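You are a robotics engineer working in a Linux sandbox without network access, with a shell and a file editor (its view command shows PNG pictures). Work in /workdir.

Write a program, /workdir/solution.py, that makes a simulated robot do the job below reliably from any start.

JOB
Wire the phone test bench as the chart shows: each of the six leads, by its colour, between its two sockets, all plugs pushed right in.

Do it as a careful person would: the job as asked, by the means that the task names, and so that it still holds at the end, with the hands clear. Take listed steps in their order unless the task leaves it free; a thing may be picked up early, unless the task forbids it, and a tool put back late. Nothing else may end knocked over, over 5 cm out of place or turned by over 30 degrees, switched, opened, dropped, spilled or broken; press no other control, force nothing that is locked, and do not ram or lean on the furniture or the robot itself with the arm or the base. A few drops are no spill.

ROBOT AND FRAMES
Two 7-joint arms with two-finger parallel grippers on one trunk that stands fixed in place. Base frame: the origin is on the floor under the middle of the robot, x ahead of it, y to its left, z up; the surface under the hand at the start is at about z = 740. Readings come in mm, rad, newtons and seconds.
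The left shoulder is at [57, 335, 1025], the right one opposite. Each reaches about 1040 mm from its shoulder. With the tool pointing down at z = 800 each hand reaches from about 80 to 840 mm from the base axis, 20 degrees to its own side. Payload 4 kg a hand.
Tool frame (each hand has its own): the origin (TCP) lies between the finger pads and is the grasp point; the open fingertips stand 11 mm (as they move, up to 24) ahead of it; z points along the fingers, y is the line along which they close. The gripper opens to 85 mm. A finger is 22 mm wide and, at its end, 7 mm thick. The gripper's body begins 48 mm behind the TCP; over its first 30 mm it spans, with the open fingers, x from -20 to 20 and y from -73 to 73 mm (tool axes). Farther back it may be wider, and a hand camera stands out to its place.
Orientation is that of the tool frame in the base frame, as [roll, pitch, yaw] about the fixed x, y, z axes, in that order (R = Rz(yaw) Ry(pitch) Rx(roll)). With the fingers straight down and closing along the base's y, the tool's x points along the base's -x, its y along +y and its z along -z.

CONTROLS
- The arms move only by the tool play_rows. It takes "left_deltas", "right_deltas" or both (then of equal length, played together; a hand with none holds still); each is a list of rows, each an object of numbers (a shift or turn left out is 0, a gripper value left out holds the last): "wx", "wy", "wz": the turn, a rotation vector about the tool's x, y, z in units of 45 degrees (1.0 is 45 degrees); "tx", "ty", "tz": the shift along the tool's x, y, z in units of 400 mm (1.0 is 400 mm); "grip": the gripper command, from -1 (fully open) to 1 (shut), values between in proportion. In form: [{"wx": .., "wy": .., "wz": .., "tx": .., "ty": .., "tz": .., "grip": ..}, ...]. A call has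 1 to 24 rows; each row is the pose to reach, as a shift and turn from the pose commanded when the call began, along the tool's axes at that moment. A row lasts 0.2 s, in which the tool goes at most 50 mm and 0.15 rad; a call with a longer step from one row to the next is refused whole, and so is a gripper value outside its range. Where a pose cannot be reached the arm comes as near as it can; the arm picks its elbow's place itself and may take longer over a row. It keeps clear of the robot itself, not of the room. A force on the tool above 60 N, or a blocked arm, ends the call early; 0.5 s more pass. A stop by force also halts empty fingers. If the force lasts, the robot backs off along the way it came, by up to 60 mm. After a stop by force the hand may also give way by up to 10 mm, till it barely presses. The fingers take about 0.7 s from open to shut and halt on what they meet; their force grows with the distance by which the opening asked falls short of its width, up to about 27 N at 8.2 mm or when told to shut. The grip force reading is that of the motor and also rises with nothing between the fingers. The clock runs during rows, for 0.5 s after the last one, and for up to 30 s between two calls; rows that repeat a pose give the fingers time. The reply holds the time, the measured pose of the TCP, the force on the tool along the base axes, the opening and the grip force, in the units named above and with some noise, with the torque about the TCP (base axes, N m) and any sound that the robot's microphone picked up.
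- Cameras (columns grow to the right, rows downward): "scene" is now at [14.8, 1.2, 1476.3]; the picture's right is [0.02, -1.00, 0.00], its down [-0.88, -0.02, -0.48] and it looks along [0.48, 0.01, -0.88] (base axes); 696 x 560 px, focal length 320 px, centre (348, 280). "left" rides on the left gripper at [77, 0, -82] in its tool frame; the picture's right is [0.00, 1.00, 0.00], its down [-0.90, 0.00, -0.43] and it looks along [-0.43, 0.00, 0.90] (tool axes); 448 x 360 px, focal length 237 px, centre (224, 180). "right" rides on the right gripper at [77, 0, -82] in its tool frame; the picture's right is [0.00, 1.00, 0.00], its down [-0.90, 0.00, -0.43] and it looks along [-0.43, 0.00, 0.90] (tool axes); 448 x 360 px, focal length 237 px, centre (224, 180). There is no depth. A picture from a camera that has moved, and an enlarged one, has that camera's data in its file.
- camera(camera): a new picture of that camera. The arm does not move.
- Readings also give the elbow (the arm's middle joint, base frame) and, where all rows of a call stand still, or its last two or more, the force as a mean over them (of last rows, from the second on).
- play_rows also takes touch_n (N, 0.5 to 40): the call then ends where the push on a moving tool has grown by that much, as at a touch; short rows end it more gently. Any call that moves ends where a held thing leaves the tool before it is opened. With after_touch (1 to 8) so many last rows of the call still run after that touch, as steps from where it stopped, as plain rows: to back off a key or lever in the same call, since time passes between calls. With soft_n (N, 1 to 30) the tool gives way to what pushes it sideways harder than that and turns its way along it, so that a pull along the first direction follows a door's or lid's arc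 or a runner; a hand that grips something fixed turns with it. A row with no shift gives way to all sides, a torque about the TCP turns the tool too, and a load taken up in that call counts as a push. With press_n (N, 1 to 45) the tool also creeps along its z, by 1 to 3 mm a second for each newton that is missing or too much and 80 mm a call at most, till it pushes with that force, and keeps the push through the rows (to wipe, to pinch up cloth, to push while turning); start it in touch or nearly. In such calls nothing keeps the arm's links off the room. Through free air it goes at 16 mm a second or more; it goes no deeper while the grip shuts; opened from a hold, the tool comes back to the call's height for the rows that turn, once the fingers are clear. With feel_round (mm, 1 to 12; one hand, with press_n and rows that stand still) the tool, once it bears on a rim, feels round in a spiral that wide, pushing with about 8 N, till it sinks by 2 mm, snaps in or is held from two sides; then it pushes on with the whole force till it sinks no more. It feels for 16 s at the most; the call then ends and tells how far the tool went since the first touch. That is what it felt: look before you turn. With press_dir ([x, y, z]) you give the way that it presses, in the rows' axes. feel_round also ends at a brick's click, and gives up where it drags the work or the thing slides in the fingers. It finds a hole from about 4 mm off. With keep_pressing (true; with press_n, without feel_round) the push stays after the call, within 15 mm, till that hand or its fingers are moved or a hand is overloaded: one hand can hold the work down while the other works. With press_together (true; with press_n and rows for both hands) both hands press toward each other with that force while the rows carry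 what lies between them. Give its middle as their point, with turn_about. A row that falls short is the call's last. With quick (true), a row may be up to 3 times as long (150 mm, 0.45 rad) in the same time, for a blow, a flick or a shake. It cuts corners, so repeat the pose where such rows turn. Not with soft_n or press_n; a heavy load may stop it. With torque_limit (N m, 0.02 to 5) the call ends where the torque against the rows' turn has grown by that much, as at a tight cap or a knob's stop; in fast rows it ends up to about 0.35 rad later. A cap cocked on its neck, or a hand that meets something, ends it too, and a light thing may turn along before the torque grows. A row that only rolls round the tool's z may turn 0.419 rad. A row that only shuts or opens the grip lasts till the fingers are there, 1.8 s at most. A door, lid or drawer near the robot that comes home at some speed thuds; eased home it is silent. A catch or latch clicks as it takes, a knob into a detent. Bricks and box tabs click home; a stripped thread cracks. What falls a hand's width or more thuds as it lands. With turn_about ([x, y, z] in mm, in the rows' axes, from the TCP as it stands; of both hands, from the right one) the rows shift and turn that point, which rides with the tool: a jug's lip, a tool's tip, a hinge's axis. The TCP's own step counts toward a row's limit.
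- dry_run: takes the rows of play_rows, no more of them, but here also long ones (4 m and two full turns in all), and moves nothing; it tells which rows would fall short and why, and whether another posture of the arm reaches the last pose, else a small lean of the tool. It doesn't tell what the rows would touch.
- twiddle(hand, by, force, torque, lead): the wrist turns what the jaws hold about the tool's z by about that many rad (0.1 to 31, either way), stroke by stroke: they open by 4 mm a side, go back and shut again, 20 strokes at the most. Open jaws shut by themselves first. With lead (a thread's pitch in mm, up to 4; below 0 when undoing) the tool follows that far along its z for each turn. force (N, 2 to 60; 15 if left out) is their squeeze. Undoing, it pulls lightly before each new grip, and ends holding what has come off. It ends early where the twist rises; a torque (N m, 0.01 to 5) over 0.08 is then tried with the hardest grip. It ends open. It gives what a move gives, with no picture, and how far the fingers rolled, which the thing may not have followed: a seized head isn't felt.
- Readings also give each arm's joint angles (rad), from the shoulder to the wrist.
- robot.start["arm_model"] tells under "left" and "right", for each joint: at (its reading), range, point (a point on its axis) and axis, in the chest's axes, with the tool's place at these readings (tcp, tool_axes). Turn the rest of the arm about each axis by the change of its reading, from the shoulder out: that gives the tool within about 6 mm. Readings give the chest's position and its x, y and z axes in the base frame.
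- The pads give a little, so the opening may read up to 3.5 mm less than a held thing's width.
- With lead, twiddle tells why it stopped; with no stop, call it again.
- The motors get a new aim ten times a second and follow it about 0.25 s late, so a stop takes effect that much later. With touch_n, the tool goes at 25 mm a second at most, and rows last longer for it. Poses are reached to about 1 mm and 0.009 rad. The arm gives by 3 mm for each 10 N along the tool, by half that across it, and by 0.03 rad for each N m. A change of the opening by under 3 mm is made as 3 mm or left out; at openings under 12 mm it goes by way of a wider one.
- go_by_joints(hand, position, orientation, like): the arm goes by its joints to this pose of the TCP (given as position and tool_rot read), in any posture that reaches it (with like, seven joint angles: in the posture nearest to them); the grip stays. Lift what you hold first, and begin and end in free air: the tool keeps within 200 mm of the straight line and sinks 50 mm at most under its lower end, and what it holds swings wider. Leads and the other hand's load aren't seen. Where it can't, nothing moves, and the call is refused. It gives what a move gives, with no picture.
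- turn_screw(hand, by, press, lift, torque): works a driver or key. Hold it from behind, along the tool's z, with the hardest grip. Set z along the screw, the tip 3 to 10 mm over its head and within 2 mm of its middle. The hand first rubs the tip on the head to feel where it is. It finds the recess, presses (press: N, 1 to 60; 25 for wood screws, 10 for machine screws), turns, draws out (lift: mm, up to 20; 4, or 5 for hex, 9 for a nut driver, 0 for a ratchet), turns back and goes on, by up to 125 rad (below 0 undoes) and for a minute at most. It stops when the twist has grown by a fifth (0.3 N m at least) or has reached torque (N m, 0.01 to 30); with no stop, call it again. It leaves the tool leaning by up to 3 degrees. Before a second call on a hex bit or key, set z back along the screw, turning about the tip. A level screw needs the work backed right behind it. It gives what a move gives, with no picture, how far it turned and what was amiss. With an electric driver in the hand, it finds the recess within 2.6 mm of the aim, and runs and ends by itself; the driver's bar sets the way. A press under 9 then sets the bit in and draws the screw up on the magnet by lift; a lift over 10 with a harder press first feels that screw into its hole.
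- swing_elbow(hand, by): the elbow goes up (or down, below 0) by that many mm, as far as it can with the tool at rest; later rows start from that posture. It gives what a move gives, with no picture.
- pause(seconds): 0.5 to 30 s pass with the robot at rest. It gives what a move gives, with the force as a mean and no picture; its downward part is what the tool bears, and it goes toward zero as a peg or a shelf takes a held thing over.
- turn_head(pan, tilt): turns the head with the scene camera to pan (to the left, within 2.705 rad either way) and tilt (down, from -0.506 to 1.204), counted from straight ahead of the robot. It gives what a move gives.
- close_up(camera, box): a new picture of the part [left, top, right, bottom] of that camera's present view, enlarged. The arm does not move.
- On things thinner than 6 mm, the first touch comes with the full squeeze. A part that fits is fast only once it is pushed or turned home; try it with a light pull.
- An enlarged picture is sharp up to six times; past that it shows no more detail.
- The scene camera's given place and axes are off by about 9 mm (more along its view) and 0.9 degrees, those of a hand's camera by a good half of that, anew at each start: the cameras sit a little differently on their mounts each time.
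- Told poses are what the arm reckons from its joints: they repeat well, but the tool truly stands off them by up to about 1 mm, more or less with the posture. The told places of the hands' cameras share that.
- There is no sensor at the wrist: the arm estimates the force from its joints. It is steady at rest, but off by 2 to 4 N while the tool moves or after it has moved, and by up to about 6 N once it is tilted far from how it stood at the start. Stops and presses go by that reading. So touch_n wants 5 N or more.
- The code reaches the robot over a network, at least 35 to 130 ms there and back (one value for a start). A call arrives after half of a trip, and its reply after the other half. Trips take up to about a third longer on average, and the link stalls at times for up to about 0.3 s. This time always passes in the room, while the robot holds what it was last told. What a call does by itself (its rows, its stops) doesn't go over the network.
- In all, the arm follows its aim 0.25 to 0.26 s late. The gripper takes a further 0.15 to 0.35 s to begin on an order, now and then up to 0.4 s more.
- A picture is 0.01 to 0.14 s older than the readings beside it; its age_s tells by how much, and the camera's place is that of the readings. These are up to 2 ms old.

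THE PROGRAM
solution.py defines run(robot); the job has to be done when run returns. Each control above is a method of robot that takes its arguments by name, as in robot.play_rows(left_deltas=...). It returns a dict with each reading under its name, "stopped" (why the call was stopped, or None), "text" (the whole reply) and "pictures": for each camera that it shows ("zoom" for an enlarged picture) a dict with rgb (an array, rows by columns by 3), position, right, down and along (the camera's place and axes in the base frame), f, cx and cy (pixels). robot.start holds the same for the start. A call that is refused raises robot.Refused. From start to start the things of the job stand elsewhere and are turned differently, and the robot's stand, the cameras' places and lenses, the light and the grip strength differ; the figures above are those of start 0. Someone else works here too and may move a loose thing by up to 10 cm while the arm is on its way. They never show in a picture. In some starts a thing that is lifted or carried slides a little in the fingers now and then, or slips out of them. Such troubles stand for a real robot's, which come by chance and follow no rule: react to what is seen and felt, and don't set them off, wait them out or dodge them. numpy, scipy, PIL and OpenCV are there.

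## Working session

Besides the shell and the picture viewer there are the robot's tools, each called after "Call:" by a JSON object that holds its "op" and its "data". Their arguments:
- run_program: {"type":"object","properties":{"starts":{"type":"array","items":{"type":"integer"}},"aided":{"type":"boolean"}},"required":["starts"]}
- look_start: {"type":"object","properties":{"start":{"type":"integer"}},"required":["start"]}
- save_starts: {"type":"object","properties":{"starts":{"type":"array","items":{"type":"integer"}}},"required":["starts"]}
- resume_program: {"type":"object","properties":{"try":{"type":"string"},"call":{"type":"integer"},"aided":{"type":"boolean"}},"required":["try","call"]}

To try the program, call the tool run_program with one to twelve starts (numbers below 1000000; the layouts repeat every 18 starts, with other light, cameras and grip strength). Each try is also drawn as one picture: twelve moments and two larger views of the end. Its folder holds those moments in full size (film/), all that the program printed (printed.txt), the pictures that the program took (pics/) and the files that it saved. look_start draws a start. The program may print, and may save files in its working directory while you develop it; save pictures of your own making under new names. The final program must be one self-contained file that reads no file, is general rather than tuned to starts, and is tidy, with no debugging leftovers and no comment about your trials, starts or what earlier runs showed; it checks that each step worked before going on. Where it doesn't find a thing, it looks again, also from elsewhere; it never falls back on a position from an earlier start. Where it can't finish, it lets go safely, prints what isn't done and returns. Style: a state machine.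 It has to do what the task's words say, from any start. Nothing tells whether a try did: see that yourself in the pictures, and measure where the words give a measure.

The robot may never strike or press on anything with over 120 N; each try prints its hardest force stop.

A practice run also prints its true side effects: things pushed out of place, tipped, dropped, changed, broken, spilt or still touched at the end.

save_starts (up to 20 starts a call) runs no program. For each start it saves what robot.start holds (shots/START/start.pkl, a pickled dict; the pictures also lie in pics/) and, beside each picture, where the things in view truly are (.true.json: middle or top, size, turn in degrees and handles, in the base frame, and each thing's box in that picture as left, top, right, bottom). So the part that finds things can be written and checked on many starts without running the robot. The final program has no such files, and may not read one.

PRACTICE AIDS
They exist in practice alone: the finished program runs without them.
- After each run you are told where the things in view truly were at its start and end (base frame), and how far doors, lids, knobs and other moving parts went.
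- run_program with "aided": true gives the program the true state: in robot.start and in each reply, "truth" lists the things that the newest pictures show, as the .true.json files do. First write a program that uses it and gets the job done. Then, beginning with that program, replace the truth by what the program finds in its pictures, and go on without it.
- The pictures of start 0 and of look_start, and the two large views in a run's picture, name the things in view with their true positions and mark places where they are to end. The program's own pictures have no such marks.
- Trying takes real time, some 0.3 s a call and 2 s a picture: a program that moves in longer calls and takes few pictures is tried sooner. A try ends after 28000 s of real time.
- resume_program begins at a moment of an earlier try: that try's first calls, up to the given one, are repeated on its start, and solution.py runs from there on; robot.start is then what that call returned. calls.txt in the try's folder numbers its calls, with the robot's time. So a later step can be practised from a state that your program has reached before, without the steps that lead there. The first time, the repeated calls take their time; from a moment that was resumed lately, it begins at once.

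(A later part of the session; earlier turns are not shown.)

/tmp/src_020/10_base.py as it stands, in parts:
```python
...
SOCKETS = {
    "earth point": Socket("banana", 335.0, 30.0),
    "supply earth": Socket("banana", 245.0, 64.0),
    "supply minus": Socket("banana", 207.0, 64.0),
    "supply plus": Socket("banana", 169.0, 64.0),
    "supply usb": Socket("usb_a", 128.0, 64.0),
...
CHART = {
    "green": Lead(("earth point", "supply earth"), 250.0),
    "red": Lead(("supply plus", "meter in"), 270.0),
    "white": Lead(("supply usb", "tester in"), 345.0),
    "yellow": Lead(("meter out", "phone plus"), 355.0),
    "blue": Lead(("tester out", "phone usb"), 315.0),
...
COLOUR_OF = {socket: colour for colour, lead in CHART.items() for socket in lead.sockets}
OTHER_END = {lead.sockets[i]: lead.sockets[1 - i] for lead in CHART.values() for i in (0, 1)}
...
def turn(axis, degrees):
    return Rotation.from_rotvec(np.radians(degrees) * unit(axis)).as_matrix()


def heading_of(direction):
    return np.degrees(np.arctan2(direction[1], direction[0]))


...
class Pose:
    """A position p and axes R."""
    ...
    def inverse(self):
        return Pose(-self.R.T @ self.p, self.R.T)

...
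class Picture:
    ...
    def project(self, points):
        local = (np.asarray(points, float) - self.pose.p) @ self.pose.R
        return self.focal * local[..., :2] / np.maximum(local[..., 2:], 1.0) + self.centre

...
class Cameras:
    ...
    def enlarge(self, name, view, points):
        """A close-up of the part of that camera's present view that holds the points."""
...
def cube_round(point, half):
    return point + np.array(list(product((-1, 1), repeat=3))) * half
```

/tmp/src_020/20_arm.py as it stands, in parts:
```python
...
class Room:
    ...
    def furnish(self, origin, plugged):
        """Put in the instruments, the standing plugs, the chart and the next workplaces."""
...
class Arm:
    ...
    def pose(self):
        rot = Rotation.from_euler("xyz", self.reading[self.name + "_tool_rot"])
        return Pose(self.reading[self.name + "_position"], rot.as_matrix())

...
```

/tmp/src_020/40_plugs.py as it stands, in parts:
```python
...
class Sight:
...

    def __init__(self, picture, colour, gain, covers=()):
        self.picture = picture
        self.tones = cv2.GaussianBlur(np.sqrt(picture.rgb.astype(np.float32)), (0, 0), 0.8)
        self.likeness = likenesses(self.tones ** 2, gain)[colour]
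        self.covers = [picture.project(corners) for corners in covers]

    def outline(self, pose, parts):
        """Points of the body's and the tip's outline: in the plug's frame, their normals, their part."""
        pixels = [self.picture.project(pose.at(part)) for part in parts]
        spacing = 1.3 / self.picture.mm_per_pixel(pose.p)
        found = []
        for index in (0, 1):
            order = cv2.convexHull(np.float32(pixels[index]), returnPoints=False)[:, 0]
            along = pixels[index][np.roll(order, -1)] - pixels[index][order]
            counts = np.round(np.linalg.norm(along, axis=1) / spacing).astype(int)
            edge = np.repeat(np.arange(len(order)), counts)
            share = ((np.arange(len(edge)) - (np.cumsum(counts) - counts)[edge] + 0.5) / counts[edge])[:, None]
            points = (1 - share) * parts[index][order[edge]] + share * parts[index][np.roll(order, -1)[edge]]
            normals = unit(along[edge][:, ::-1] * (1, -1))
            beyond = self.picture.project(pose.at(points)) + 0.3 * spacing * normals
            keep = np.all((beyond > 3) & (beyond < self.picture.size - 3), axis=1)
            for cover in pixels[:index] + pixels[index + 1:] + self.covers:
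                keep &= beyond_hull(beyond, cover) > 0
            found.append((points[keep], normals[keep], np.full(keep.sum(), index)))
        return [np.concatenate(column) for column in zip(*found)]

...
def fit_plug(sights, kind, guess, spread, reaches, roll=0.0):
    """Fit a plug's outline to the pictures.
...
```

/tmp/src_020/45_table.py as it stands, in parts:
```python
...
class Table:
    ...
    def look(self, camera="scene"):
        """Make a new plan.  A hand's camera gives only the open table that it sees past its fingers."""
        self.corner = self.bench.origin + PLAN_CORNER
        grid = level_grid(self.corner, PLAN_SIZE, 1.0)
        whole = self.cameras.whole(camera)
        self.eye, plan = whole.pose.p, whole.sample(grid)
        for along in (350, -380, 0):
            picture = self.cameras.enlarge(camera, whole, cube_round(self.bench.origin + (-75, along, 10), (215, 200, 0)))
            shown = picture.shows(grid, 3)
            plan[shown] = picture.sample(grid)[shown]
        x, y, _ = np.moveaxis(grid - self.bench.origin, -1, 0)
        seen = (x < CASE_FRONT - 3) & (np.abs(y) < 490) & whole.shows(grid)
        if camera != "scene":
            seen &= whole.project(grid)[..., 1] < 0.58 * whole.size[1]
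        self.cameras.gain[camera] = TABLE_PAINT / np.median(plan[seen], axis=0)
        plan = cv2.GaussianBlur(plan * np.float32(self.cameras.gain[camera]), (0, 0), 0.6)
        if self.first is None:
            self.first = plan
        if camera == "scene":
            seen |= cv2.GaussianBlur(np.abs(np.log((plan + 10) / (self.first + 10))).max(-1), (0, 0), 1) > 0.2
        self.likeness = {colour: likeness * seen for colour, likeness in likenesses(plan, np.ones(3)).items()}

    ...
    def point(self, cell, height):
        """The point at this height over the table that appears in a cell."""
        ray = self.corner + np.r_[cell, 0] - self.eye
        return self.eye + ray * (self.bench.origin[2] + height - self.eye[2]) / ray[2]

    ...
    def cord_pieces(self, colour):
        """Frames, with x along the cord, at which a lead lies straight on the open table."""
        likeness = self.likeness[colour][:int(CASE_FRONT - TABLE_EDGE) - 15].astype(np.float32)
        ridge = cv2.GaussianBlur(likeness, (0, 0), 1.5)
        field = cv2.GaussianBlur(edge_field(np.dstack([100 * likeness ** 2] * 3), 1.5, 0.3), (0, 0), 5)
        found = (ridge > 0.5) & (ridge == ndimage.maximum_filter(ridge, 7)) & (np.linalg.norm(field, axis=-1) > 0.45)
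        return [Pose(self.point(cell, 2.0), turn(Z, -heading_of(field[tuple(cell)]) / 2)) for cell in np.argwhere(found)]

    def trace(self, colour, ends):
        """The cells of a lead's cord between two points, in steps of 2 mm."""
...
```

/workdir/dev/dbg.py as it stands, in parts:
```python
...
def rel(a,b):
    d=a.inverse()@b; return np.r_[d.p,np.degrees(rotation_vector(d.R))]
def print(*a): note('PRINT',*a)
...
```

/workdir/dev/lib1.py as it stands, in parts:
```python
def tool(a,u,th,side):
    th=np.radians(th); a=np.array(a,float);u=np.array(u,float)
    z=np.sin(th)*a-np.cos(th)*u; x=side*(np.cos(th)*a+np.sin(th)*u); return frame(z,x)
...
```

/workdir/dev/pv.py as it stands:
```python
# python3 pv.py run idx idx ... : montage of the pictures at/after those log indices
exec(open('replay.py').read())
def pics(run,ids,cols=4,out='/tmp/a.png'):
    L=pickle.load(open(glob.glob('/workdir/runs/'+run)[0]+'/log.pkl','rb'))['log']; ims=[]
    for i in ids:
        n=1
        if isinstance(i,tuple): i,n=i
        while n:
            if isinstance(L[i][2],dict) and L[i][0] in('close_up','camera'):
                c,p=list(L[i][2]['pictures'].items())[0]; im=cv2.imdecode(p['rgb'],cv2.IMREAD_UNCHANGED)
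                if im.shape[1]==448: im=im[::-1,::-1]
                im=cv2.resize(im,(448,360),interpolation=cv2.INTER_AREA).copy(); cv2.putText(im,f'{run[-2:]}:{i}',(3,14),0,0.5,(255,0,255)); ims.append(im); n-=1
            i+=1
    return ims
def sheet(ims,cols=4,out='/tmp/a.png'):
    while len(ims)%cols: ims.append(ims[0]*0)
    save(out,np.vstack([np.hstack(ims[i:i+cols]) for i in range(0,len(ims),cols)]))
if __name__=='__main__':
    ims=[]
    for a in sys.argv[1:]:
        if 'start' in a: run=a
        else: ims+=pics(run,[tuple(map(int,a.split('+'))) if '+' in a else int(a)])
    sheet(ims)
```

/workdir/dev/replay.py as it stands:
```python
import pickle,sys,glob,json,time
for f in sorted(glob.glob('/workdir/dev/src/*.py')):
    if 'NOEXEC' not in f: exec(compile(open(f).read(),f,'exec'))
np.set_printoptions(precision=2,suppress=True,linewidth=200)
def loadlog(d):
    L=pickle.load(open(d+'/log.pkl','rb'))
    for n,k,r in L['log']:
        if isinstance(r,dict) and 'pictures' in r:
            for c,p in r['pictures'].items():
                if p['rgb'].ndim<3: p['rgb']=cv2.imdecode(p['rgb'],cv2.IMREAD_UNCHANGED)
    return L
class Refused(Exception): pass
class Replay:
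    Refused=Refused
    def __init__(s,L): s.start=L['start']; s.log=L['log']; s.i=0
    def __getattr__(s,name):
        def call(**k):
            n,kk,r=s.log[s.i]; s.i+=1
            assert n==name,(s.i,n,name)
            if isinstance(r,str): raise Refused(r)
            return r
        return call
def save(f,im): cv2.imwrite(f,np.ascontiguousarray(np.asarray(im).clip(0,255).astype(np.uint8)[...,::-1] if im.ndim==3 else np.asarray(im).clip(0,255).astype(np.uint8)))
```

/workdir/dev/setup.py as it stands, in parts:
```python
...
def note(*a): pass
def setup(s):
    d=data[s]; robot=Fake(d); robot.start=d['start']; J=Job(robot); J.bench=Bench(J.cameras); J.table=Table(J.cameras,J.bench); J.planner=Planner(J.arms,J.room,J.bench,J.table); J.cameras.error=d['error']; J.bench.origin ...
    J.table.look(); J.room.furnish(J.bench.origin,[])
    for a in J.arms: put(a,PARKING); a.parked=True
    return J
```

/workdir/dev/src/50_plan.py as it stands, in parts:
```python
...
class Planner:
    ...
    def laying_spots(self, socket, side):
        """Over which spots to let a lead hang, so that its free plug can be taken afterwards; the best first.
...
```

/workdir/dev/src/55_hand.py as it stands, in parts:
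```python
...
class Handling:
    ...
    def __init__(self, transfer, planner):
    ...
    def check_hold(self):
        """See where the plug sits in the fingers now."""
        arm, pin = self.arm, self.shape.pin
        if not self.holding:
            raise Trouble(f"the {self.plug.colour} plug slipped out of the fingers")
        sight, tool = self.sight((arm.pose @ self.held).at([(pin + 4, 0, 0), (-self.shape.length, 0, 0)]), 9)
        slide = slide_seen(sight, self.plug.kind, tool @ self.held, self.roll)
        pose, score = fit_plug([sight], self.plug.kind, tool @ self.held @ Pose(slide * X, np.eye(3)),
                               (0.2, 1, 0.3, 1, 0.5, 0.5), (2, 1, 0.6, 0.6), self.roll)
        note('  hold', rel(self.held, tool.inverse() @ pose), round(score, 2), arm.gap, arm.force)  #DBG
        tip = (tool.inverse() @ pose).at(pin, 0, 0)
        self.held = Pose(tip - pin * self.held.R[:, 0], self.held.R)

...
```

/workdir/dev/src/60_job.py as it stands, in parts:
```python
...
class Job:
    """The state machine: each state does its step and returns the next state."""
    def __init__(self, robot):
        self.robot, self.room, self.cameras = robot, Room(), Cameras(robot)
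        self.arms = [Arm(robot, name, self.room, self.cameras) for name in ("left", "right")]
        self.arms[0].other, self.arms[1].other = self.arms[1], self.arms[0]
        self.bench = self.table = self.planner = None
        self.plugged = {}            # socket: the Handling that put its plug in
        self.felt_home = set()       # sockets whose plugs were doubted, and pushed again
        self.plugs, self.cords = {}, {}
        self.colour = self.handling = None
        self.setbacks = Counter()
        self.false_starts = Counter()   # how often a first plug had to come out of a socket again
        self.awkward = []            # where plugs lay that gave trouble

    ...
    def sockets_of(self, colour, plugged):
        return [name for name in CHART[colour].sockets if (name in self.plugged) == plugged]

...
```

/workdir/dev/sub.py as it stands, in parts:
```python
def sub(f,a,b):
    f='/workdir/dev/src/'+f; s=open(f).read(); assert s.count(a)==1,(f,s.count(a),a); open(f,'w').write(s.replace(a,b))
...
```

```bash
cd /workdir/dev; python3 - <<'E'
exec(open('/workdir/dev/sub.py').read())
sub('40_plugs.py','def __init__(self, picture, colour, gain, covers=()):','def __init__(self, picture, colour, gain):')
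sub('40_plugs.py','        self.covers = [picture.project(corners) for corners in covers]\n','')
sub('40_plugs.py',' + pixels[index + 1:] + self.covers:',' + pixels[index + 1:]:')
sub('60_job.py','        self.plugs, self.cords = {}, {}\n','        self.plugs = {}              # colour: the lead\'s loose plugs, as last seen\n')
sub('55_hand.py','''        pose, score = fit_plug([sight], self.plug.kind, tool @ self.held @ Pose(slide * X, np.eye(3)),
                               (0.2, 1, 0.3, 1, 0.5, 0.5), (2, 1, 0.6, 0.6), self.roll)
        note('  hold', rel(self.held, tool.inverse() @ pose), round(score, 2), arm.gap, arm.force)  #DBG
''','''        pose = fit_plug([sight], self.plug.kind, tool @ self.held @ Pose(slide * X, np.eye(3)),
                        (0.2, 1, 0.3, 1, 0.5, 0.5), (2, 1, 0.6, 0.6), self.roll)[0]
        note('  hold', rel(self.held, tool.inverse() @ pose), 0, arm.gap, arm.force)  #DBG
''')
sub('45_table.py','''            picture = self.cameras.enlarge(camera, whole, cube_round(self.bench.origin + (-75, along, 10), (215, 200, 0)))
''','''            part = cube_round(self.bench.origin + (-75, along, 10), (215, 200, 0))
            picture = self.cameras.enlarge(camera, whole, part)
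''')
sub('45_table.py','''        return [Pose(self.point(cell, 2.0), turn(Z, -heading_of(field[tuple(cell)]) / 2)) for cell in np.argwhere(found)]
''','''        return [Pose(self.point(cell, 2.0), turn(Z, -heading_of(field[tuple(cell)]) / 2))
                for cell in np.argwhere(found)]
''')
E
./build.sh final; python3 lint.py
cat > e8.py <<'E'

_inspect=Job.inspect; _done=set()
def inspect(self):
    st=_inspect(self)
    key=(self.colour,len(self.sockets_of(self.colour,True))) if self.colour else None
    if key in (('blue',1),('black',0),('green',1)) and key not in _done and st==self.choose:
        _done.add(key); note('FORCED SEARCH',key,[(p.pose.p-self.bench.origin).round().tolist() for p in self.plugs[self.colour]]); self.plugs[self.colour]=[]; return self.search
    return st
Job.inspect=inspect
E
./build.sh e8.py
cat > t37.py <<'E'
exec(open('setup.py').read())
for s in map(int,sys.argv[1:]):
  J=setup(s); print('start',s,J.bench.origin)
  for sock in SOCKETS:
    if sock=='x': continue
    J.room.furnish(J.bench.origin,[])
    side=SOCKETS[OTHER_END[sock]].y-SOCKETS[sock].y
    row=[]
    for sd in (side,-side):
        J.planner.offered={c:[] for c in CHART}; t0=time.time()
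        sp=next(J.planner.laying_spots(sock,sd),None)
        row.append((None if sp is None else (sp-J.bench.origin).round()[:2].tolist(), None if sp is None else (J.planner.offered[COLOUR_OF[sock]][0]-J.bench.origin).round()[:2].tolist(), round(time.time()-t0,1)))
    print(sock,row)
E
(python3 t37.py 17 > /tmp/o1 2>&1 &  python3 t37.py 5 > /tmp/o2 2>&1; wait); cat /tmp/o1 /tmp/o2
```

```text
built
once __add__
once __matmul__
once __sub__
attrs never read set()
built
start 17 [711.03   0.01 739.12]
earth point [([-177.0, 217.0], [-166.0, 191.0], 0.4), ([-201.0, 403.0], [-198.0, 431.0], 0.8)]
supply earth [([-186.0, 347.0], [-150.0, 354.0], 0.7), ([-186.0, 143.0], [-150.0, 136.0], 0.8)]
supply minus [([-188.0, -258.0], [-171.0, -290.0], 0.4), ([-188.0, -258.0], [-171.0, -290.0], 0.4)]
supply plus [([-209.0, 74.0], [-177.0, 63.0], 1.9), ([-190.0, 298.0], [-155.0, 304.0], 0.7)]
supply usb [([-238.0, -43.0], [-212.0, -56.0], 2.5), ([-165.0, 370.0], [-136.0, 374.0], 0.6)]
meter in [([-164.0, 199.0], [-141.0, 213.0], 0.9), ([-200.0, -73.0], [-181.0, -93.0], 2.3)]
meter out [([-228.0, -207.0], [-215.0, -231.0], 1.0), ([-169.0, 241.0], [-150.0, 261.0], 0.9)]
tester in [([-165.0, 148.0], [-152.0, 180.0], 0.7), ([-165.0, -336.0], [-152.0, -368.0], 0.3)]
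tester out [([-188.0, -326.0], [-178.0, -356.0], 0.2), ([-204.0, 37.0], [-197.0, 68.0], 1.1)]
phone plus [([-169.0, 27.0], [-156.0, 59.0], 0.8), ([-169.0, 27.0], [-156.0, 59.0], 0.8)]
phone minus [([-147.0, 214.0], [-135.0, 275.0], 0.6), ([-147.0, 214.0], [-135.0, 275.0], 0.6)]
phone usb [([-171.0, -113.0], [-158.0, -85.0], 0.2), ([-171.0, -113.0], [-158.0, -85.0], 0.2)]
start 5 [509.77 -49.01 740.67]
earth point [([-166.0, 202.0], [-153.0, 177.0], 1.1), ([-201.0, 403.0], [-198.0, 431.0], 0.4)]
supply earth [([-186.0, 347.0], [-150.0, 354.0], 1.2), ([-186.0, 143.0], [-150.0, 136.0], 1.1)]
supply minus [([-228.0, -240.0], [-214.0, -274.0], 1.7), ([-228.0, -240.0], [-214.0, -274.0], 1.7)]
supply plus [([-190.0, 40.0], [-155.0, 34.0], 0.5), ([-178.0, 314.0], [-143.0, 317.0], 1.0)]
supply usb [([-185.0, -99.0], [-157.0, -105.0], 0.3), ([-185.0, 355.0], [-157.0, 361.0], 0.3)]
meter in [([-178.0, 184.0], [-156.0, 200.0], 1.3), ([-164.0, -121.0], [-141.0, -135.0], 0.6)]
meter out [([-147.0, -273.0], [-126.0, -291.0], 0.5), ([-147.0, 255.0], [-126.0, 273.0], 1.3)]
tester in [([-143.0, 162.0], [-128.0, 192.0], 1.0), ([-165.0, -336.0], [-152.0, -368.0], 0.3)]
tester out [([-204.0, -309.0], [-197.0, -340.0], 2.6), ([-204.0, 37.0], [-197.0, 68.0], 4.4)]
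phone plus [([-169.0, 27.0], [-156.0, 59.0], 0.5), ([-169.0, 27.0], [-156.0, 59.0], 0.5)]
phone minus [([-147.0, 214.0], [-135.0, 275.0], 0.5), ([-147.0, 214.0], [-135.0, 275.0], 0.5)]
phone usb [([-152.0, -99.0], [-137.0, -72.0], 0.6), ([-152.0, -99.0], [-137.0, -72.0], 0.6)]
```

```bash
cd /workdir/dev; rm -rf /tmp/src_021; cp -r src /tmp/src_021; tail -8 ../solution.py
```

```text
_inspect=Job.inspect; _done=set()
def inspect(self):
    st=_inspect(self)
    key=(self.colour,len(self.sockets_of(self.colour,True))) if self.colour else None
    if key in (('blue',1),('black',0),('green',1)) and key not in _done and st==self.choose:
        _done.add(key); note('FORCED SEARCH',key,[(p.pose.p-self.bench.origin).round().tolist() for p in self.plugs[self.colour]]); self.plugs[self.colour]=[]; return self.search
    return st
Job.inspect=inspect
```

Call:
{"op": "run_program", "data": {"starts": [38,53,45,41,56,71]}}

```text
start 38: the program ran to its end; ended at 1373 s after 765 calls; force stops 0; side effects: none; picture: runs/021_start38/film.png
truly, at the start (base frame, mm): black lead middle [494.0, 33.0, 742.0]; black plug middle [483.0, 352.0, 745.0], turned 2.0 degrees; black plug middle [502.0, -287.0, 745.0], turned -178.0 degrees; green lead middle [579.0, 255.0, 743.0]; green plug middle [580.0, 404.0, 745.0], turned -1.0 degrees; green plug middle [577.0, 106.0, 745.0], turned 179.0 degrees; white lead middle [521.0, -203.0, 742.0]; white plug middle [524.0, -11.0, 744.0], turned -1.0 degrees; white plug middle [514.0, -395.0, 744.0], turned 179.0 degrees; red lead middle [594.0, 172.0, 743.0]; red plug middle [597.0, 331.0, 745.0], turned -1.0 degrees; red plug middle [590.0, 13.0, 745.0], turned 179.0 degrees; blue lead middle [637.0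, -240.0, 742.0]; blue plug middle [654.0, -65.0, 744.0], turned -3.0 degrees; blue plug middle [616.0, -413.0, 744.0], turned 174.0 degrees; yellow lead middle [638.0, -89.0, 743.0]
truly, at the end (base frame, mm): black lead middle [701.0, -75.0, 810.0]; black plug middle [710.0, -315.0, 785.0], turned 91.0 degrees; green lead middle [741.0, 257.0, 861.0]; green plug middle [710.0, 285.0, 781.0], turned -1.0 degrees; green plug middle [710.0, 195.0, 815.0], turned 116.0 degrees; white lead middle [723.0, -34.0, 841.0]; white plug middle [710.0, 78.0, 817.0], turned 91.0 degrees; white plug middle [711.0, -144.0, 785.0], turned 89.0 degrees; red lead middle [742.0, 68.0, 862.0]; red plug middle [710.0, 119.0, 815.0], turned 116.0 degrees; red plug middle [710.0, -11.0, 797.0], turned 91.0 degrees; blue lead middle [721.0, -272.0, 808.0]; blue plug middle [710.0, -186.0, 785.0], turned 91.0 degrees; blue plug middle [711.0, -369.0, 788.0], turned 91.0 degrees; yellow lead middle [760.0, -170.0, 830.0]; yellow plug middle [710.0, -59.0, 797.0], turned 90.0 degrees

start 53: the program ran to its end; ended at 1544 s after 856 calls; force stops 0; side effects: none; picture: runs/021_start53/film.png
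truly, at the start (base frame, mm): black lead middle [519.0, 66.0, 742.0]; black plug middle [505.0, 385.0, 745.0], turned 2.0 degrees; black plug middle [530.0, -254.0, 745.0], turned -178.0 degrees; green lead middle [543.0, 247.0, 743.0]; green plug middle [550.0, 396.0, 745.0], turned -3.0 degrees; green plug middle [534.0, 97.0, 745.0], turned 177.0 degrees; white lead middle [587.0, -174.0, 742.0]; white plug middle [596.0, 18.0, 744.0], turned -3.0 degrees; white plug middle [576.0, -365.0, 744.0], turned 177.0 degrees; red lead middle [665.0, 175.0, 743.0]; red plug middle [660.0, 335.0, 745.0], turned 1.0 degrees; red plug middle [667.0, 16.0, 745.0], turned -179.0 degrees; blue lead middle [639.0, -234.0, 742.0]; blue plug middle [607.0, -60.0, 746.0], turned 12.0 degrees; blue plug middle [668.0, -408.0, 744.0], turned -169.0 degrees; yellow lead middle [656.0, -2.0, 742.0]
truly, at the end (base frame, mm): black lead middle [706.0, -26.0, 820.0]; black plug middle [710.0, 207.0, 815.0], turned 90.0 degrees; black plug middle [710.0, -265.0, 785.0], turned 90.0 degrees; green lead middle [726.0, 311.0, 871.0]; green plug middle [710.0, 335.0, 781.0], turned 91.0 degrees; green plug middle [710.0, 245.0, 815.0], turned 90.0 degrees; white lead middle [716.0, 15.0, 841.0]; white plug middle [710.0, 128.0, 817.0], turned 90.0 degrees; white plug middle [710.0, -94.0, 785.0], turned 89.0 degrees; red lead middle [745.0, 98.0, 867.0]; red plug middle [710.0, 169.0, 815.0], turned 90.0 degrees; red plug middle [710.0, 39.0, 797.0], turned 136.0 degrees; blue lead middle [724.0, -224.0, 828.0]; blue plug middle [711.0, -136.0, 785.0], turned 90.0 degrees; blue plug middle [710.0, -320.0, 789.0], turned 90.0 degrees; yellow lead middle [754.0, -110.0, 812.0]

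start 45: the program ran to its end; ended at 1223 s after 717 calls; force stops 0; side effects: none; picture: runs/021_start45/film.png
truly, at the start (base frame, mm): black lead middle [421.0, -8.0, 742.0]; black plug middle [405.0, 311.0, 745.0], turned 3.0 degrees; black plug middle [434.0, -327.0, 745.0], turned -177.0 degrees; green lead middle [455.0, 187.0, 743.0]; green plug middle [461.0, 336.0, 745.0], turned -2.0 degrees; green plug middle [448.0, 37.0, 745.0], turned 178.0 degrees; white lead middle [449.0, -256.0, 742.0]; white plug middle [445.0, -64.0, 744.0], turned 1.0 degrees; white plug middle [450.0, -448.0, 744.0], turned -179.0 degrees; red lead middle [541.0, 123.0, 743.0]; red plug middle [525.0, 282.0, 745.0], turned 6.0 degrees; red plug middle [556.0, -35.0, 745.0], turned -175.0 degrees; blue lead middle [491.0, -298.0, 742.0]; blue plug middle [498.0, -121.0, 744.0], turned -2.0 degrees; blue plug middle [483.0, -474.0, 744.0], turned 178.0 degrees; yellow lead middle [546.0, -57.0, 744.0]
truly, at the end (base frame, mm): black lead middle [601.0, -73.0, 810.0]; black plug middle [610.0, 157.0, 815.0], turned 135.0 degrees; black plug middle [610.0, -315.0, 785.0], turned 90.0 degrees; green lead middle [626.0, 261.0, 871.0]; green plug middle [610.0, 285.0, 781.0], turned 90.0 degrees; green plug middle [610.0, 195.0, 815.0], turned 90.0 degrees; white lead middle [614.0, -45.0, 839.0]; white plug middle [610.0, 78.0, 817.0], turned 89.0 degrees; white plug middle [610.0, -144.0, 785.0], turned 91.0 degrees; red lead middle [643.0, 48.0, 870.0]; red plug middle [610.0, 119.0, 815.0], turned 90.0 degrees; red plug middle [610.0, -11.0, 797.0], turned 135.0 degrees; blue lead middle [633.0, -281.0, 862.0]; blue plug middle [610.0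, -186.0, 785.0], turned 91.0 degrees; blue plug middle [611.0, -369.0, 788.0], turned 91.0 degrees; yellow lead middle [656.0, -154.0, 837.0]

start 41: the program ran to its end; ended at 1311 s after 709 calls; force stops 0; side effects: none; picture: runs/021_start41/film.png
truly, at the start (base frame, mm): black lead middle [310.0, -94.0, 742.0]; black plug middle [360.0, 217.0, 746.0], turned -30.0 degrees; black plug middle [296.0, -414.0, 745.0], turned 179.0 degrees; green lead middle [326.0, 225.0, 743.0]; green plug middle [326.0, 375.0, 745.0], turned -1.0 degrees; green plug middle [313.0, 78.0, 749.0], turned 168.0 degrees; white lead middle [348.0, -237.0, 742.0]; white plug middle [338.0, -45.0, 744.0], turned -2.0 degrees; white plug middle [371.0, -427.0, 744.0], turned -172.0 degrees; red lead middle [357.0, 150.0, 743.0]; red plug middle [309.0, 302.0, 746.0], turned 17.0 degrees; red plug middle [405.0, -3.0, 745.0], turned -163.0 degrees; blue lead middle [454.0, -226.0, 742.0]; blue plug middle [460.0, -49.0, 744.0], turned -2.0 degrees; blue plug middle [445.0, -402.0, 744.0], turned 178.0 degrees; yellow lead middle [420.0, 36.0, 742.0]
truly, at the end (base frame, mm): black lead middle [502.0, -80.0, 808.0]; black plug middle [510.0, 157.0, 815.0], turned 44.0 degrees; black plug middle [510.0, -315.0, 785.0], turned 91.0 degrees; green lead middle [522.0, 263.0, 872.0]; green plug middle [510.0, 285.0, 781.0], turned 115.0 degrees; green plug middle [510.0, 195.0, 815.0], turned 115.0 degrees; white lead middle [517.0, -32.0, 822.0]; white plug middle [510.0, 78.0, 817.0], turned 90.0 degrees; white plug middle [510.0, -144.0, 785.0], turned 90.0 degrees; red lead middle [511.0, 60.0, 825.0]; red plug middle [510.0, 119.0, 815.0],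 turned 89.0 degrees; red plug middle [510.0, -11.0, 797.0], turned 90.0 degrees; blue lead middle [524.0, -274.0, 801.0]; blue plug middle [510.0, -186.0, 785.0], turned 88.0 degrees; blue plug middle [510.0, -369.0, 788.0], turned 90.0 degrees; yellow lead middle [547.0, -155.0, 869.0]

start 56: the program ran to its end; ended at 1456 s after 785 calls; force stops 0; side effects: none; picture: runs/021_start56/film.png
truly, at the start (base frame, mm): black lead middle [494.0, 32.0, 742.0]; black plug middle [483.0, 352.0, 745.0], turned 2.0 degrees; black plug middle [502.0, -287.0, 745.0], turned -178.0 degrees; green lead middle [579.0, 255.0, 743.0]; green plug middle [580.0, 404.0, 745.0], turned -1.0 degrees; green plug middle [577.0, 105.0, 745.0], turned 179.0 degrees; white lead middle [521.0, -203.0, 742.0]; white plug middle [524.0, -12.0, 744.0], turned -1.0 degrees; white plug middle [514.0, -395.0, 744.0], turned 179.0 degrees; red lead middle [594.0, 172.0, 743.0]; red plug middle [597.0, 331.0, 745.0], turned -1.0 degrees; red plug middle [590.0, 12.0, 745.0], turned 179.0 degrees; blue lead middle [637.0, -240.0, 742.0]; blue plug middle [654.0, -65.0, 744.0], turned -3.0 degrees; blue plug middle [616.0, -414.0, 744.0], turned 174.0 degrees; yellow lead middle [638.0, -89.0, 743.0]
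truly, at the end (base frame, mm): black lead middle [702.0, -76.0, 811.0]; black plug middle [710.0, 157.0, 815.0], turned 90.0 degrees; black plug middle [710.0, -315.0, 785.0], turned 90.0 degrees; green lead middle [738.0, 261.0, 861.0]; green plug middle [710.0, 285.0, 781.0], turned 45.0 degrees; green plug middle [710.0, 195.0, 815.0], turned 116.0 degrees; white lead middle [723.0, -34.0, 834.0]; white plug middle [711.0, 78.0, 817.0], turned 90.0 degrees; white plug middle [710.0, -144.0, 785.0], turned 90.0 degrees; red lead middle [747.0, 64.0, 833.0]; red plug middle [710.0, 119.0, 815.0], turned 114.0 degrees; red plug middle [710.0, -11.0, 797.0], turned 90.0 degrees; blue lead middle [721.0, -271.0, 808.0]; blue plug middle [710.0, -186.0, 785.0], turned 90.0 degrees; blue plug middle [710.0, -369.0, 788.0], turned 91.0 degrees; yellow lead middle [760.0, -165.0, 824.0]

start 71: the program ran to its end; ended at 1208 s after 662 calls; force stops 0; side effects: none; picture: runs/021_start71/film.png
truly, at the start (base frame, mm): black lead middle [519.0, 66.0, 742.0]; black plug middle [505.0, 385.0, 745.0], turned 2.0 degrees; black plug middle [530.0, -254.0, 745.0], turned -178.0 degrees; green lead middle [543.0, 247.0, 743.0]; green plug middle [550.0, 396.0, 745.0], turned -3.0 degrees; green plug middle [534.0, 97.0, 745.0], turned 177.0 degrees; white lead middle [587.0, -174.0, 742.0]; white plug middle [596.0, 18.0, 744.0], turned -3.0 degrees; white plug middle [576.0, -365.0, 744.0], turned 177.0 degrees; red lead middle [665.0, 175.0, 743.0]; red plug middle [660.0, 335.0, 745.0], turned 1.0 degrees; red plug middle [667.0, 16.0, 745.0], turned -179.0 degrees; blue lead middle [639.0, -234.0, 742.0]; blue plug middle [607.0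, -60.0, 746.0], turned 12.0 degrees; blue plug middle [668.0, -408.0, 744.0], turned -169.0 degrees; yellow lead middle [656.0, -2.0, 742.0]
truly, at the end (base frame, mm): black lead middle [700.0, -25.0, 805.0]; black plug middle [710.0, 207.0, 815.0], turned 90.0 degrees; black plug middle [710.0, -265.0, 785.0], turned 90.0 degrees; green lead middle [725.0, 311.0, 871.0]; green plug middle [710.0, 335.0, 781.0], turned 90.0 degrees; green plug middle [710.0, 245.0, 815.0], turned 90.0 degrees; white lead middle [736.0, 8.0, 871.0]; white plug middle [710.0, 128.0, 817.0], turned 90.0 degrees; white plug middle [710.0, -94.0, 785.0], turned 90.0 degrees; red lead middle [745.0, 98.0, 867.0]; red plug middle [710.0, 169.0, 815.0], turned 90.0 degrees; red plug middle [710.0, 39.0, 797.0], turned 135.0 degrees; blue lead middle [723.0, -223.0, 829.0]; blue plug middle [710.0, -136.0, 785.0], turned 91.0 degrees; blue plug middle [710.0, -319.0, 788.0], turned 89.0 degrees; yellow lead middle [757.0, -106.0, 835.0]
```

```bash
cd /workdir/dev; python3 sm.py 021 -b | cut -c1-220 | head -120; python3 t31.py 021; grep -h -A3 "FORCED" ../runs/021*/notes.txt | cut -c1-170 | head -90
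```

```text
# 021_start38
red met.in l45 c1.2 (-120,51,-90) @51 f0.9 LAY(-200,151;0,0) p2(-1.7) P-0.2/18N
yel met.out r30 c2.3 (-83,175,90) @144 f0.92 LAY(-169,-259;0,0) p2(-0.8) P-0.0/14N
whi tes.in r30 c2.7 (-119,-152,-120) @285 f0.93 twist 9 twist -9 p4(-1.6) P-0.8/19N
blu pho.usb r45 c1.4 (-95,-378,-95) @333 HI f0.86 LAY(-171,-113;0,70) rim1.1 p2(-1.0) P2.3/19N? h-2.5/ ww P1.5/19N search left 0 0 search right 0 0
unplug blue call 404 736.1 regrip 13.3 LAY(-133,-86;0,35) p2(-0.1) P-0.1/15N
gre sup.eart l45 c1.2 (-134,145,-90) @490 f0.88 p3(-2.5) tilt -2.1 11.3 10.5 P0.1/18N search left 0 0 search right 0 0
unplug green call 552 988.8 regrip 11.3 LAY(-186,347;0,0) p2(-0.0) P-0.1/16N
gre ear.poin l30 c3.0 (-137,366,160) @592 f0.8 p2(-1.8) P0.1/17N search left 0 0 search right 0 0
tug black left [-224.53   93.25   24.3 ] -91 call 652 1175.2 pinched 2.7
bla sup.minu l45 c1.4 (-230,403,100) @664 f0.82 p3(-2.9) tilt -2.6 11.5 10.9 P-0.1/16N
bla pho.minu r45 c1.5 (-210,-242,-95) @711 f0.8 p2(-1.2) P-0.2/17N !END 12 1370.4 1174 cpu 71
  seen: 
# 021_start41
tug blue right [ -60.69 -292.86   24.3 ] 82 call 226 391.2 pinched 2.7
blu tes.out l30 c2.7 (-55,-13,60) @239 f0.9 !PRINT there is no room to lay out the blue lead !there is no room to lay out the blue lead 255
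blu pho.usb r61 c3.2 (-158,-363,-95) @268 f0.8 replanned ('right', 61, 3.1073730187514568) LAY(-171,-113;0,70) p2(0.9) P0.3/16N search left 0 1
blu tes.out l30 c3.2 (-150,-103,170) @322 HI f0.9 replanned ('right', 53, 3.330420135040275) !stop@341 !the fingers stand 0.0 mm apart on a plug of 16.0 mm 341
red met.in l45 c1.3 (-112,39,-95) @436 HI f0.7 h3.0/ !the red plug slipped out of the fingers 452
gre sup.eart l45 c1.6 (-163,112,-90) @501 f0.92 p2(-1.6) P-0.0/18N search left 0 1
gre ear.poin l45 c2.6 (-136,384,175) @549 f0.92 pi-0.22/0.53 p3(-3.3) tilt -3.4 12.0 11.0 P6.9/17N? w P0.2/17N search left 0 1 !the black lead cannot be taken anywhere 604
bla pho.minu r61 c2.8 (-212,-315,-110) @608 f0.74 LAY(-188,200;20,70) p2(-0.1) P-0.3/17N
bla sup.minu r45 c1.2 (-226,225,140) @657 f0.65 p2(-1.1) P0.1/17N !END 12 1307.4 1177 cpu 102
  seen: 
# 021_start45
yel pho.plus r45 c1.4 (-68,-221,-90) @53 f0.9 LAY(-169,27;0,0) rim1.0 p5(0.5) P-0.1/14N
red sup.plus l37 c2.3 (-87,342,95) @150 f0.9 LAY(-190,40;0,0) p3(-2.6) tilt -2.2 11.4 11.0 P0.1/15N
whi sup.usb r45 c1.2 (-165,-2,90) @245 f0.88 h-1.7/ twist 9 twist -9 p5(-1.0) P6.2/17N? wwwwwwww P0.3/17N
whi tes.in l45 c1.4 (-116,-167,-120) @311 f0.91 pi-0.13/0.37 twist 9 p3(-0.6) P6.3/17N? wwwwwwww P4.2/22N? wwwwww P-1.1/22N
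blu tes.out r45 c1.3 (-113,-59,90) @389 HI f0.74 p2(-0.8) P-0.3/15N search left 0 0 search right 0 1
blu pho.usb r45 c1.5 (-110,-404,-120) @444 HI f0.88 twist 9 p6(-4.9) tilt -8.4 4.6 5.6 P1.8/15N
gre sup.eart l45 c1.3 (-164,76,-95) @496 f0.76 p2(-1.0) P0.1/16N search left 0 1
gre ear.poin l30 c2.7 (-122,387,170) @544 f0.83 pi-0.23/0.52 p2(-1.3) P0.2/15N search left 0 0 search right 0 0
tug black left [-202.95  355.65   24.3 ] 91 call 604 1035.1 pinched 11.1
bla pho.minu r45 c1.6 (-175,-283,-85) @616 f0.69 p2(-1.9) tilt -1.1 11.5 10.8 P4.5/19N? w P1.3/19N
bla sup.minu r45 c1.6 (-147,290,100) @664 f0.69 h-1.8/ rim1.3 p2(-0.6) P-0.4/16N !END 12 1219.7 1031 cpu 55
  seen: sup.usb -0.3/.37
# 021_start53
red sup.plus l30 c2.5 (-51,345,90) @51 f0.9 LAY(-200,57;0,0) p2(-2.6) tilt -2.2 11.3 10.8 P-0.1/17N
yel pho.plus r45 c1.5 (-52,-217,-90) @146 f0.88 LAY(-169,27;0,70) rim1.2 p4(1.6) P4.1/19N? wwww P1.1/19N
yel met.out r30 c2.4 (-188,43,155) @212 f0.95 rim1.8 !stop@246 !stop@right !stop@right
unplug yellow call 254 487.2 regrip 11.2 h-3.0/ LAY(-210,-6;20,70) p2(-0.3) P-0.2/16N
yel met.out r37 c1.9 (-220,31,160) @301 HI f0.89 pi-0.18/0.51 rim1.3 p2(-0.8) P9.0/14N? h-3.2/ wwwwwww P-0.6/20N
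blu pho.usb r45 c1.3 (-39,-422,-80) @449 HI f0.77 rim1.2 p4(0.6) P3.6/19N? h-2.0/ ww P2.2/19N search left 0 1
blu tes.out r37 c1.9 (-102,-44,120) @516 HI f0.86 s.55 rim3.7 p3(-2.4) tilt -2.4 6.8 6.5 P6.8/16N? h-3.2/ wwwwwwww P9.9/18N? wwwwwwww P-1.4/19N
gre sup.eart l45 c1.2 (-179,87,-95) @592 f0.81 p2(-1.5) P-0.4/15N search left 0 1
gre ear.poin l30 c2.9 (-124,390,165) @641 f0.88 p2(-0.9) P4.3/21N? ww P-0.3/21N search left 0 0 search right 0 0
tug black left [-203.42   37.17   24.3 ] 94 call 711 1280.8 pinched 2.9
bla sup.minu l45 c1.5 (-209,387,95) @723 f0.75 p8(-1.8) P0.1/15N
bla pho.minu r45 c1.6 (-183,-260,-95) @785 f0.74 rim1.2 p4(0.6) P5.1/20N? h-1.5/ wwwwwww P0.6/20N !END 12 1539.7 1292 cpu 70
  seen: met.out -0.6/.19
# 021_start56
red met.in l45 c1.3 (-121,52,-90) @51 f0.86 LAY(-200,151;0,0) p2(-0.9) P-0.2/15N
yel met.out r45 c1.3 (-81,175,85) @147 f0.88 LAY(-169,-259;0,-35) rim1.1 p4(0.4) P-0.3/17N
whi sup.usb r45 c1.2 (-186,51,90) @252 f0.96 h-1.5/ twist 9 twist -9 twist 9 twist -9 twist 9 twist -9 p16(-2.0) tilt -1.4 6.3 6.3 P-0.5/14N
blu pho.usb r45 c1.3 (-96,-378,-95) @368 HI f0.88 LAY(-171,-113;0,70) p2(-2.0) tilt -1.5 4.6 4.6 P3.6/17N? ww P1.3/17N search left 0 1
blu tes.out r45 c1.8 (-128,-117,-65) @431 HI f0.15 z36.52 pi-0.71/0.06 !the blue plug is not where it was seen 438
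gre sup.eart l45 c1.1 (-134,145,-90) @489 f0.87 p2(-0.8) P-0.5/15N search left 0 0 search right 0 0
unplug green call 548 998.9 regrip 10.8 LAY(-186,347;0,0) p2(-0.1) P-0.1/17N
gre ear.poin l30 c3.4 (-137,367,165) @590 f0.9 p2(-0.5) P3.9/19N? ww P-0.5/19N search left 0 0 search right 0 0
tug black left [-224.51   70.08   24.3 ] 94 call 662 1220.3 pinched 2.8
bla pho.minu r45 c1.5 (-212,-241,-100) @718 f0.81 p2(-0.8) P4.2/20N? h-1.7/ wwwwwww P0.8/20N !END 12 1452.1 1212 cpu 71
  seen: sup.usb 0.2/.33
# 021_start71
red sup.plus l30 c2.5 (-51,345,90) @51 f0.8 LAY(-200,57;0,0) p2(-1.4) P0.1/15N
red met.in l30 c2.7 (-156,41,-160) @99 f0.85 p2(-1.9) tilt -1.1 11.3 10.6 P-0.3/17N
yel pho.plus r45 c1.5 (-52,-217,-90) @144 f0.94 LAY(-169,27;0,70) p2(-0.5) P-0.1/16N
blu pho.usb r45 c1.3 (-39,-422,-80) @334 HI f0.84 p2(-0.0) P0.1/16N search left 0 1
gre sup.eart l45 c1.2 (-177,87,-90) @433 HI f0.77 p2(-1.2) P4.0/20N? ww P-0.8/20N search left 0 1
gre ear.poin l30 c2.7 (-121,388,160) @491 f0.95 p2(-1.6) P0.1/15N search left 0 0 search right 0 0
tug black left [-202.37  322.71   24.3 ] 93 call 552 1002.9 pinched 2.8
bla pho.minu r45 c1.5 (-179,-257,-85) @608 f0.73 p2(-0.2) P0.0/16N !END 12 1203.6 987 cpu 59
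  seen: 
bla phone minus r61 021:41 lean 20 yaw   70 aim r502 h112 -> r540 h115 x-226 head140 
blu phone usb r45 021:38 lean 0 yaw   35 aim r268 h120 -> r286 h114 x-117 head125 
blu phone usb r45 021:38 lean 0 yaw   70 aim r268 h130 -> r277 h126 x-161 head140 BAD
blu phone usb r45 021:56 lean 0 yaw   70 aim r268 h130 -> r277 h124 x-155 head135 
blu phone usb r61 021:41 lean 0 yaw   70 aim r268 h130 -> r262 h124 x-148 head170 
gre supply earth l45 021:38 lean 0 yaw    0 aim r213 h151 -> r183 h139 x-137 head160 
gre supply earth l45 021:56 lean 0 yaw    0 aim r213 h151 -> r183 h138 x-137 head165 
red meter in l45 021:38 lean 0 yaw    0 aim r229 h151 -> r227 h139 x-172 head170 
red meter in l45 021:56 lean 0 yaw    0 aim r229 h151 -> r223 h138 x-166 head165 
red supply plus l30 021:53 lean 0 yaw    0 aim r229 h209 -> r202 h219 x-156 head200 
red supply plus l30 021:71 lean 0 yaw    0 aim r229 h209 -> r202 h219 x-156 head200 
red supply plus l37 021:45 lean 0 yaw    0 aim r229 h214 -> r204 h224 x-147 head205 
yel meter out r30 021:38 lean 0 yaw    0 aim r302 h236 -> r291 h242 x-136 head210 
yel meter out r30 021:53 lean 20 yaw   70 aim r210 h179 -> r224 h170 x-220 head160 
yel meter out r45 021:56 lean 0 yaw  -35 aim r302 h236 -> r302 h237 x-164 head230 
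yel phone plus r45 021:45 lean 0 yaw    0 aim r302 h124 -> r316 h117 x-144 head145 
yel phone plus r45 021:53 lean 0 yaw   70 aim r302 h124 -> r326 h125 x-188 head155 
yel phone plus r45 021:71 lean 0 yaw   70 aim r302 h124 -> r320 h123 x-176 head150 
FORCED SEARCH ('blue', 1) [[-161.0, -94.0, 4.0]]
  search left 0 0 393
  search right 0 0 399
== unplug blue call 404 736.1
--
FORCED SEARCH ('green', 1) [[73.0, 450.0, 6.0]]
  search left 0 0 541
  search right 0 0 547
== unplug green call 552 988.8
--
FORCED SEARCH ('black', 0) [[-205.0, -248.0, 6.0], [-228.0, 412.0, 6.0]]
  search left 0 0 640
  search right 0 0 646
== tug black left [-224.53   93.25   24.3 ] -91 call 652 1175.2
--
FORCED SEARCH ('blue', 1) [[-148.0, -103.0, 4.0]]
  search left 0 1 321
== blue tester out left 30 3.2 [-149.75 -102.92    4.45] 170 floor 4.4 call 322 656.5
PRINT    refused go_by_joints it found no way there; nothing moved
--
FORCED SEARCH ('green', 1) [[-134.0, 384.0, 5.0]]
  search left 0 1 548
== green earth point left 45 2.6 [-135.89  384.4     5.5 ] 175 floor 0.8 call 549 1035.2
  fine [-134.54  384.74    4.79] [-0.22  0.01  0.97] 0.92 moved [ 1.35  0.34 -0.71] flat 5.663898875302721 0.53
--
FORCED SEARCH ('black', 0) [[-76.0, 265.0, 6.0], [-212.0, -315.0, 6.0]]
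  search left 0 1 603
PRINT the black lead cannot be taken anywhere
TROUBLE the black lead cannot be taken anywhere 604
--
FORCED SEARCH ('blue', 1) [[-111.0, -401.0, 4.0]]
  search left 0 0 437
  search right 0 1 443
== blue phone usb right 45 1.5 [-110.37 -403.83    4.45] -120 floor 4.4 call 444 768.6
--
FORCED SEARCH ('green', 1) [[-121.0, 385.0, 6.0]]
  search left 0 1 543
== green earth point left 30 2.7 [-121.72  386.62    5.5 ] 170 floor 0.8 call 544 939.9
  fine [-120.96  386.74    4.84] [-0.23  0.07  0.97] 0.83 moved [ 0.76  0.12 -0.66] flat 5.764462381636122 0.52
--
FORCED SEARCH ('black', 0) [[-175.0, -288.0, 6.0], [-206.0, 371.0, 6.0]]
  search left 0 0 592
  search right 0 0 598
== tug black left [-202.95  355.65   24.3 ] 91 call 604 1035.1
--
FORCED SEARCH ('blue', 1) [[-102.0, -49.0, 4.0]]
  search left 0 1 515
== blue tester out right 37 1.9 [-102.37  -43.79    4.45] 120 floor 4.4 call 516 954.4
  fine [-100.71  -49.09    5.03] [-0.    0.04  1.  ] 0.86 moved [ 1.66 -5.29  0.58] flat 5.236977817542538 0.9
--
FORCED SEARCH ('green', 1) [[-123.0, 387.0, 6.0]]
  search left 0 1 640
== green earth point left 30 2.9 [-124.46  389.81    5.5 ] 165 floor 0.8 call 641 1154.2
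  fine [-122.86  387.37    5.39] [-0.06 -0.01  1.  ] 0.88 moved [ 1.6  -2.44 -0.11] flat 5.600858898806791 0.68
--
FORCED SEARCH ('black', 0) [[-179.0, -264.0, 6.0], [-207.0, 394.0, 6.0]]
  search left 0 0 699
  search right 0 0 705
== tug black left [-203.42   37.17   24.3 ] 94 call 711 1280.8
--
FORCED SEARCH ('blue', 1) [[-155.0, -89.0, 4.0]]
  search left 0 1 430
== blue tester out right 45 1.8 [-127.55 -116.86    4.45] -65 floor 4.4 call 431 805.5
  fine [-128.52  -83.46   36.52] [-0.71  0.11  0.69] 0.15 moved [-0.98 33.4  32.07] flat 4.717360792052659 0.06
--
FORCED SEARCH ('green', 1) [[49.0, 468.0, 6.0]]
  search left 0 0 537
  search right 0 0 543
== unplug green call 548 998.9
--
FORCED SEARCH ('black', 0) [[-228.0, 412.0, 6.0], [-207.0, -247.0, 6.0]]
  search left 0 0 650
  search right 0 0 656
== tug black left [-224.51   70.08   24.3 ] 94 call 662 1220.3
--
FORCED SEARCH ('blue', 1) [[-102.0, -49.0, 4.0]]
  search left 0 1 385
== blue tester out right 37 2.1 [-101.35  -45.77    4.45] 120 floor 4.4 call 386 720.6
  fine [-102.06  -48.15    4.09] [-0.01  0.03  1.  ] 0.9 moved [-0.7  -2.37 -0.36] flat 4.435893540615325 0.91
--
FORCED SEARCH ('green', 1) [[-122.0, 386.0, 6.0]]
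  search left 0 1 490
== green earth point left 30 2.7 [-121.08  387.96    5.5 ] 160 floor 0.8 call 491 888.4
  fine [-122.76  387.64    4.91] [-0.02 -0.07  1.  ] 0.95 moved [-1.68 -0.32 -0.59] flat 5.009384473698333 0.94
--
FORCED SEARCH ('black', 0) [[-178.0, -264.0, 6.0], [-206.0, 395.0, 6.0]]
  search left 0 0 540
  search right 0 0 546
== tug black left [-202.37  322.71   24.3 ] 93 call 552 1002.9
```

```bash
cd /workdir/dev; python3 pv.py 021_start38 389+4 395+4 537+4 533+4 ; grep -n -B12 -A6 "FORCED SEARCH ('green'" ../runs/021_start38/notes.txt | cut -c1-200;  sed -n '/yellow meter out right 30/,/unplug yellow/p' ../runs/021_start53/notes.txt | cut -c1-250
```

```text
223-  poke 6.5 4.74 [-1.1  1.3  7.7]
224-  found -1.5 0.0 -2.5
225-  tilt -2.1 11.3 10.5 [-0.3 -0.7  8. ]
226-  push 1.0 [-6.21  0.14 -0.16] [-2.1  0.7 11.8] False
227-  push -0.5 [-5.86  0.15 -0.21] [-2.5  0.6 12.8] False
228-  push -2.0 [-5.61  0.05 -0.21] [-2.8  0.5 14.3] False
229-  push -3.5 [-4.91  0.22 -0.45] [-3.1  0.8 15.5] False
230-  push -5.0 [-4.33  0.29 -0.34] [-3.6  0.4 17.1] False
231-  push -6.5 [-4.28  0.27 -0.43] [-2.3  0.4 17.6] False
232-  push -8.0 [-0.11  0.28 -0.89] [-1.   1.1 15.9] True
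233-  withdraw [-0.64 -0.3   0.71] None [0.  1.5 0.4]
234-plugs {'green': [[73.0, 450.0, 6.0, 100, 0.86]]}
235:FORCED SEARCH ('green', 1) [[73.0, 450.0, 6.0]]
236-  search left 0 0 541
237-  search right 0 0 547
238-== unplug green call 552 988.8
239-  regrip 11.3
240-  hold [ 1.03  0.74  0.01 -0.05  0.01 -0.07] 0 11.3 [-1.7  3.1  1.9]
241-  hold [ 0.24  0.03 -0.   -0.01 -0.01 -0.04] 0 10.9 [0.  2.2 1.7]
== yellow meter out right 30 2.4 [-188.3    42.92    5.5 ] 155 floor 0.8 call 212 418.3
  fine [-187.35   43.68    6.39] [-0.06 -0.08  0.99] 0.95 moved [0.95 0.76 0.89] flat 6.80762958071 0.77
  grip 30 2.3 11.2 [-0.03  0.19  0.  ] 0.97 None [10.68 -0.   29.89]
  hold [-0.5  -0.54 -0.    0.05 -0.    0.09] 0 11.2 [ 1.  -0.3  1.8]
  hold [ 0.24 -0.03 -0.    0.03 -0.01  0.13] 0 11.2 [-2.2 -1.1 -2.2]
  socket [ 1.1  -0.23  0.  ] 0.95
  rim 1.78 [-2.8 -2.9  2.3]
  poke 4.0 0.4 [-2.6 -1.2  2.8]
  poke 6.5 0.84 [-2.7 -2.5  5. ]
  poke 4.0 1.04 [-2.5 -1.5  1.9]
  poke 6.5 1.08 [-2.1 -1.7  3.5]
  poke 4.0 1.24 [-2.5 -1.3 -0.1]
  poke 6.5 1.66 [-1.4 -1.1  1.1]
PRINT    stopped 246 play_rows stopped in row 3 (right hand): the held thing left the tool; the commanded pose is now the measured one
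PRINT the right arm did not arrive: stopped in row 3 (right hand): the held thing left the tool; the commanded pose is now the measured one
TROUBLE the right arm did not arrive: stopped in row 3 (right hand): the held thing left the tool; the commanded pose is now the measured one 246
  withdraw [-0.86 -0.    0.5 ] None [-1.2 -0.4 -4.1]
plugs {'yellow': [[68.0, 61.0, 52.0, 130, 0.76]]}
== unplug yellow call 254 487.2
```

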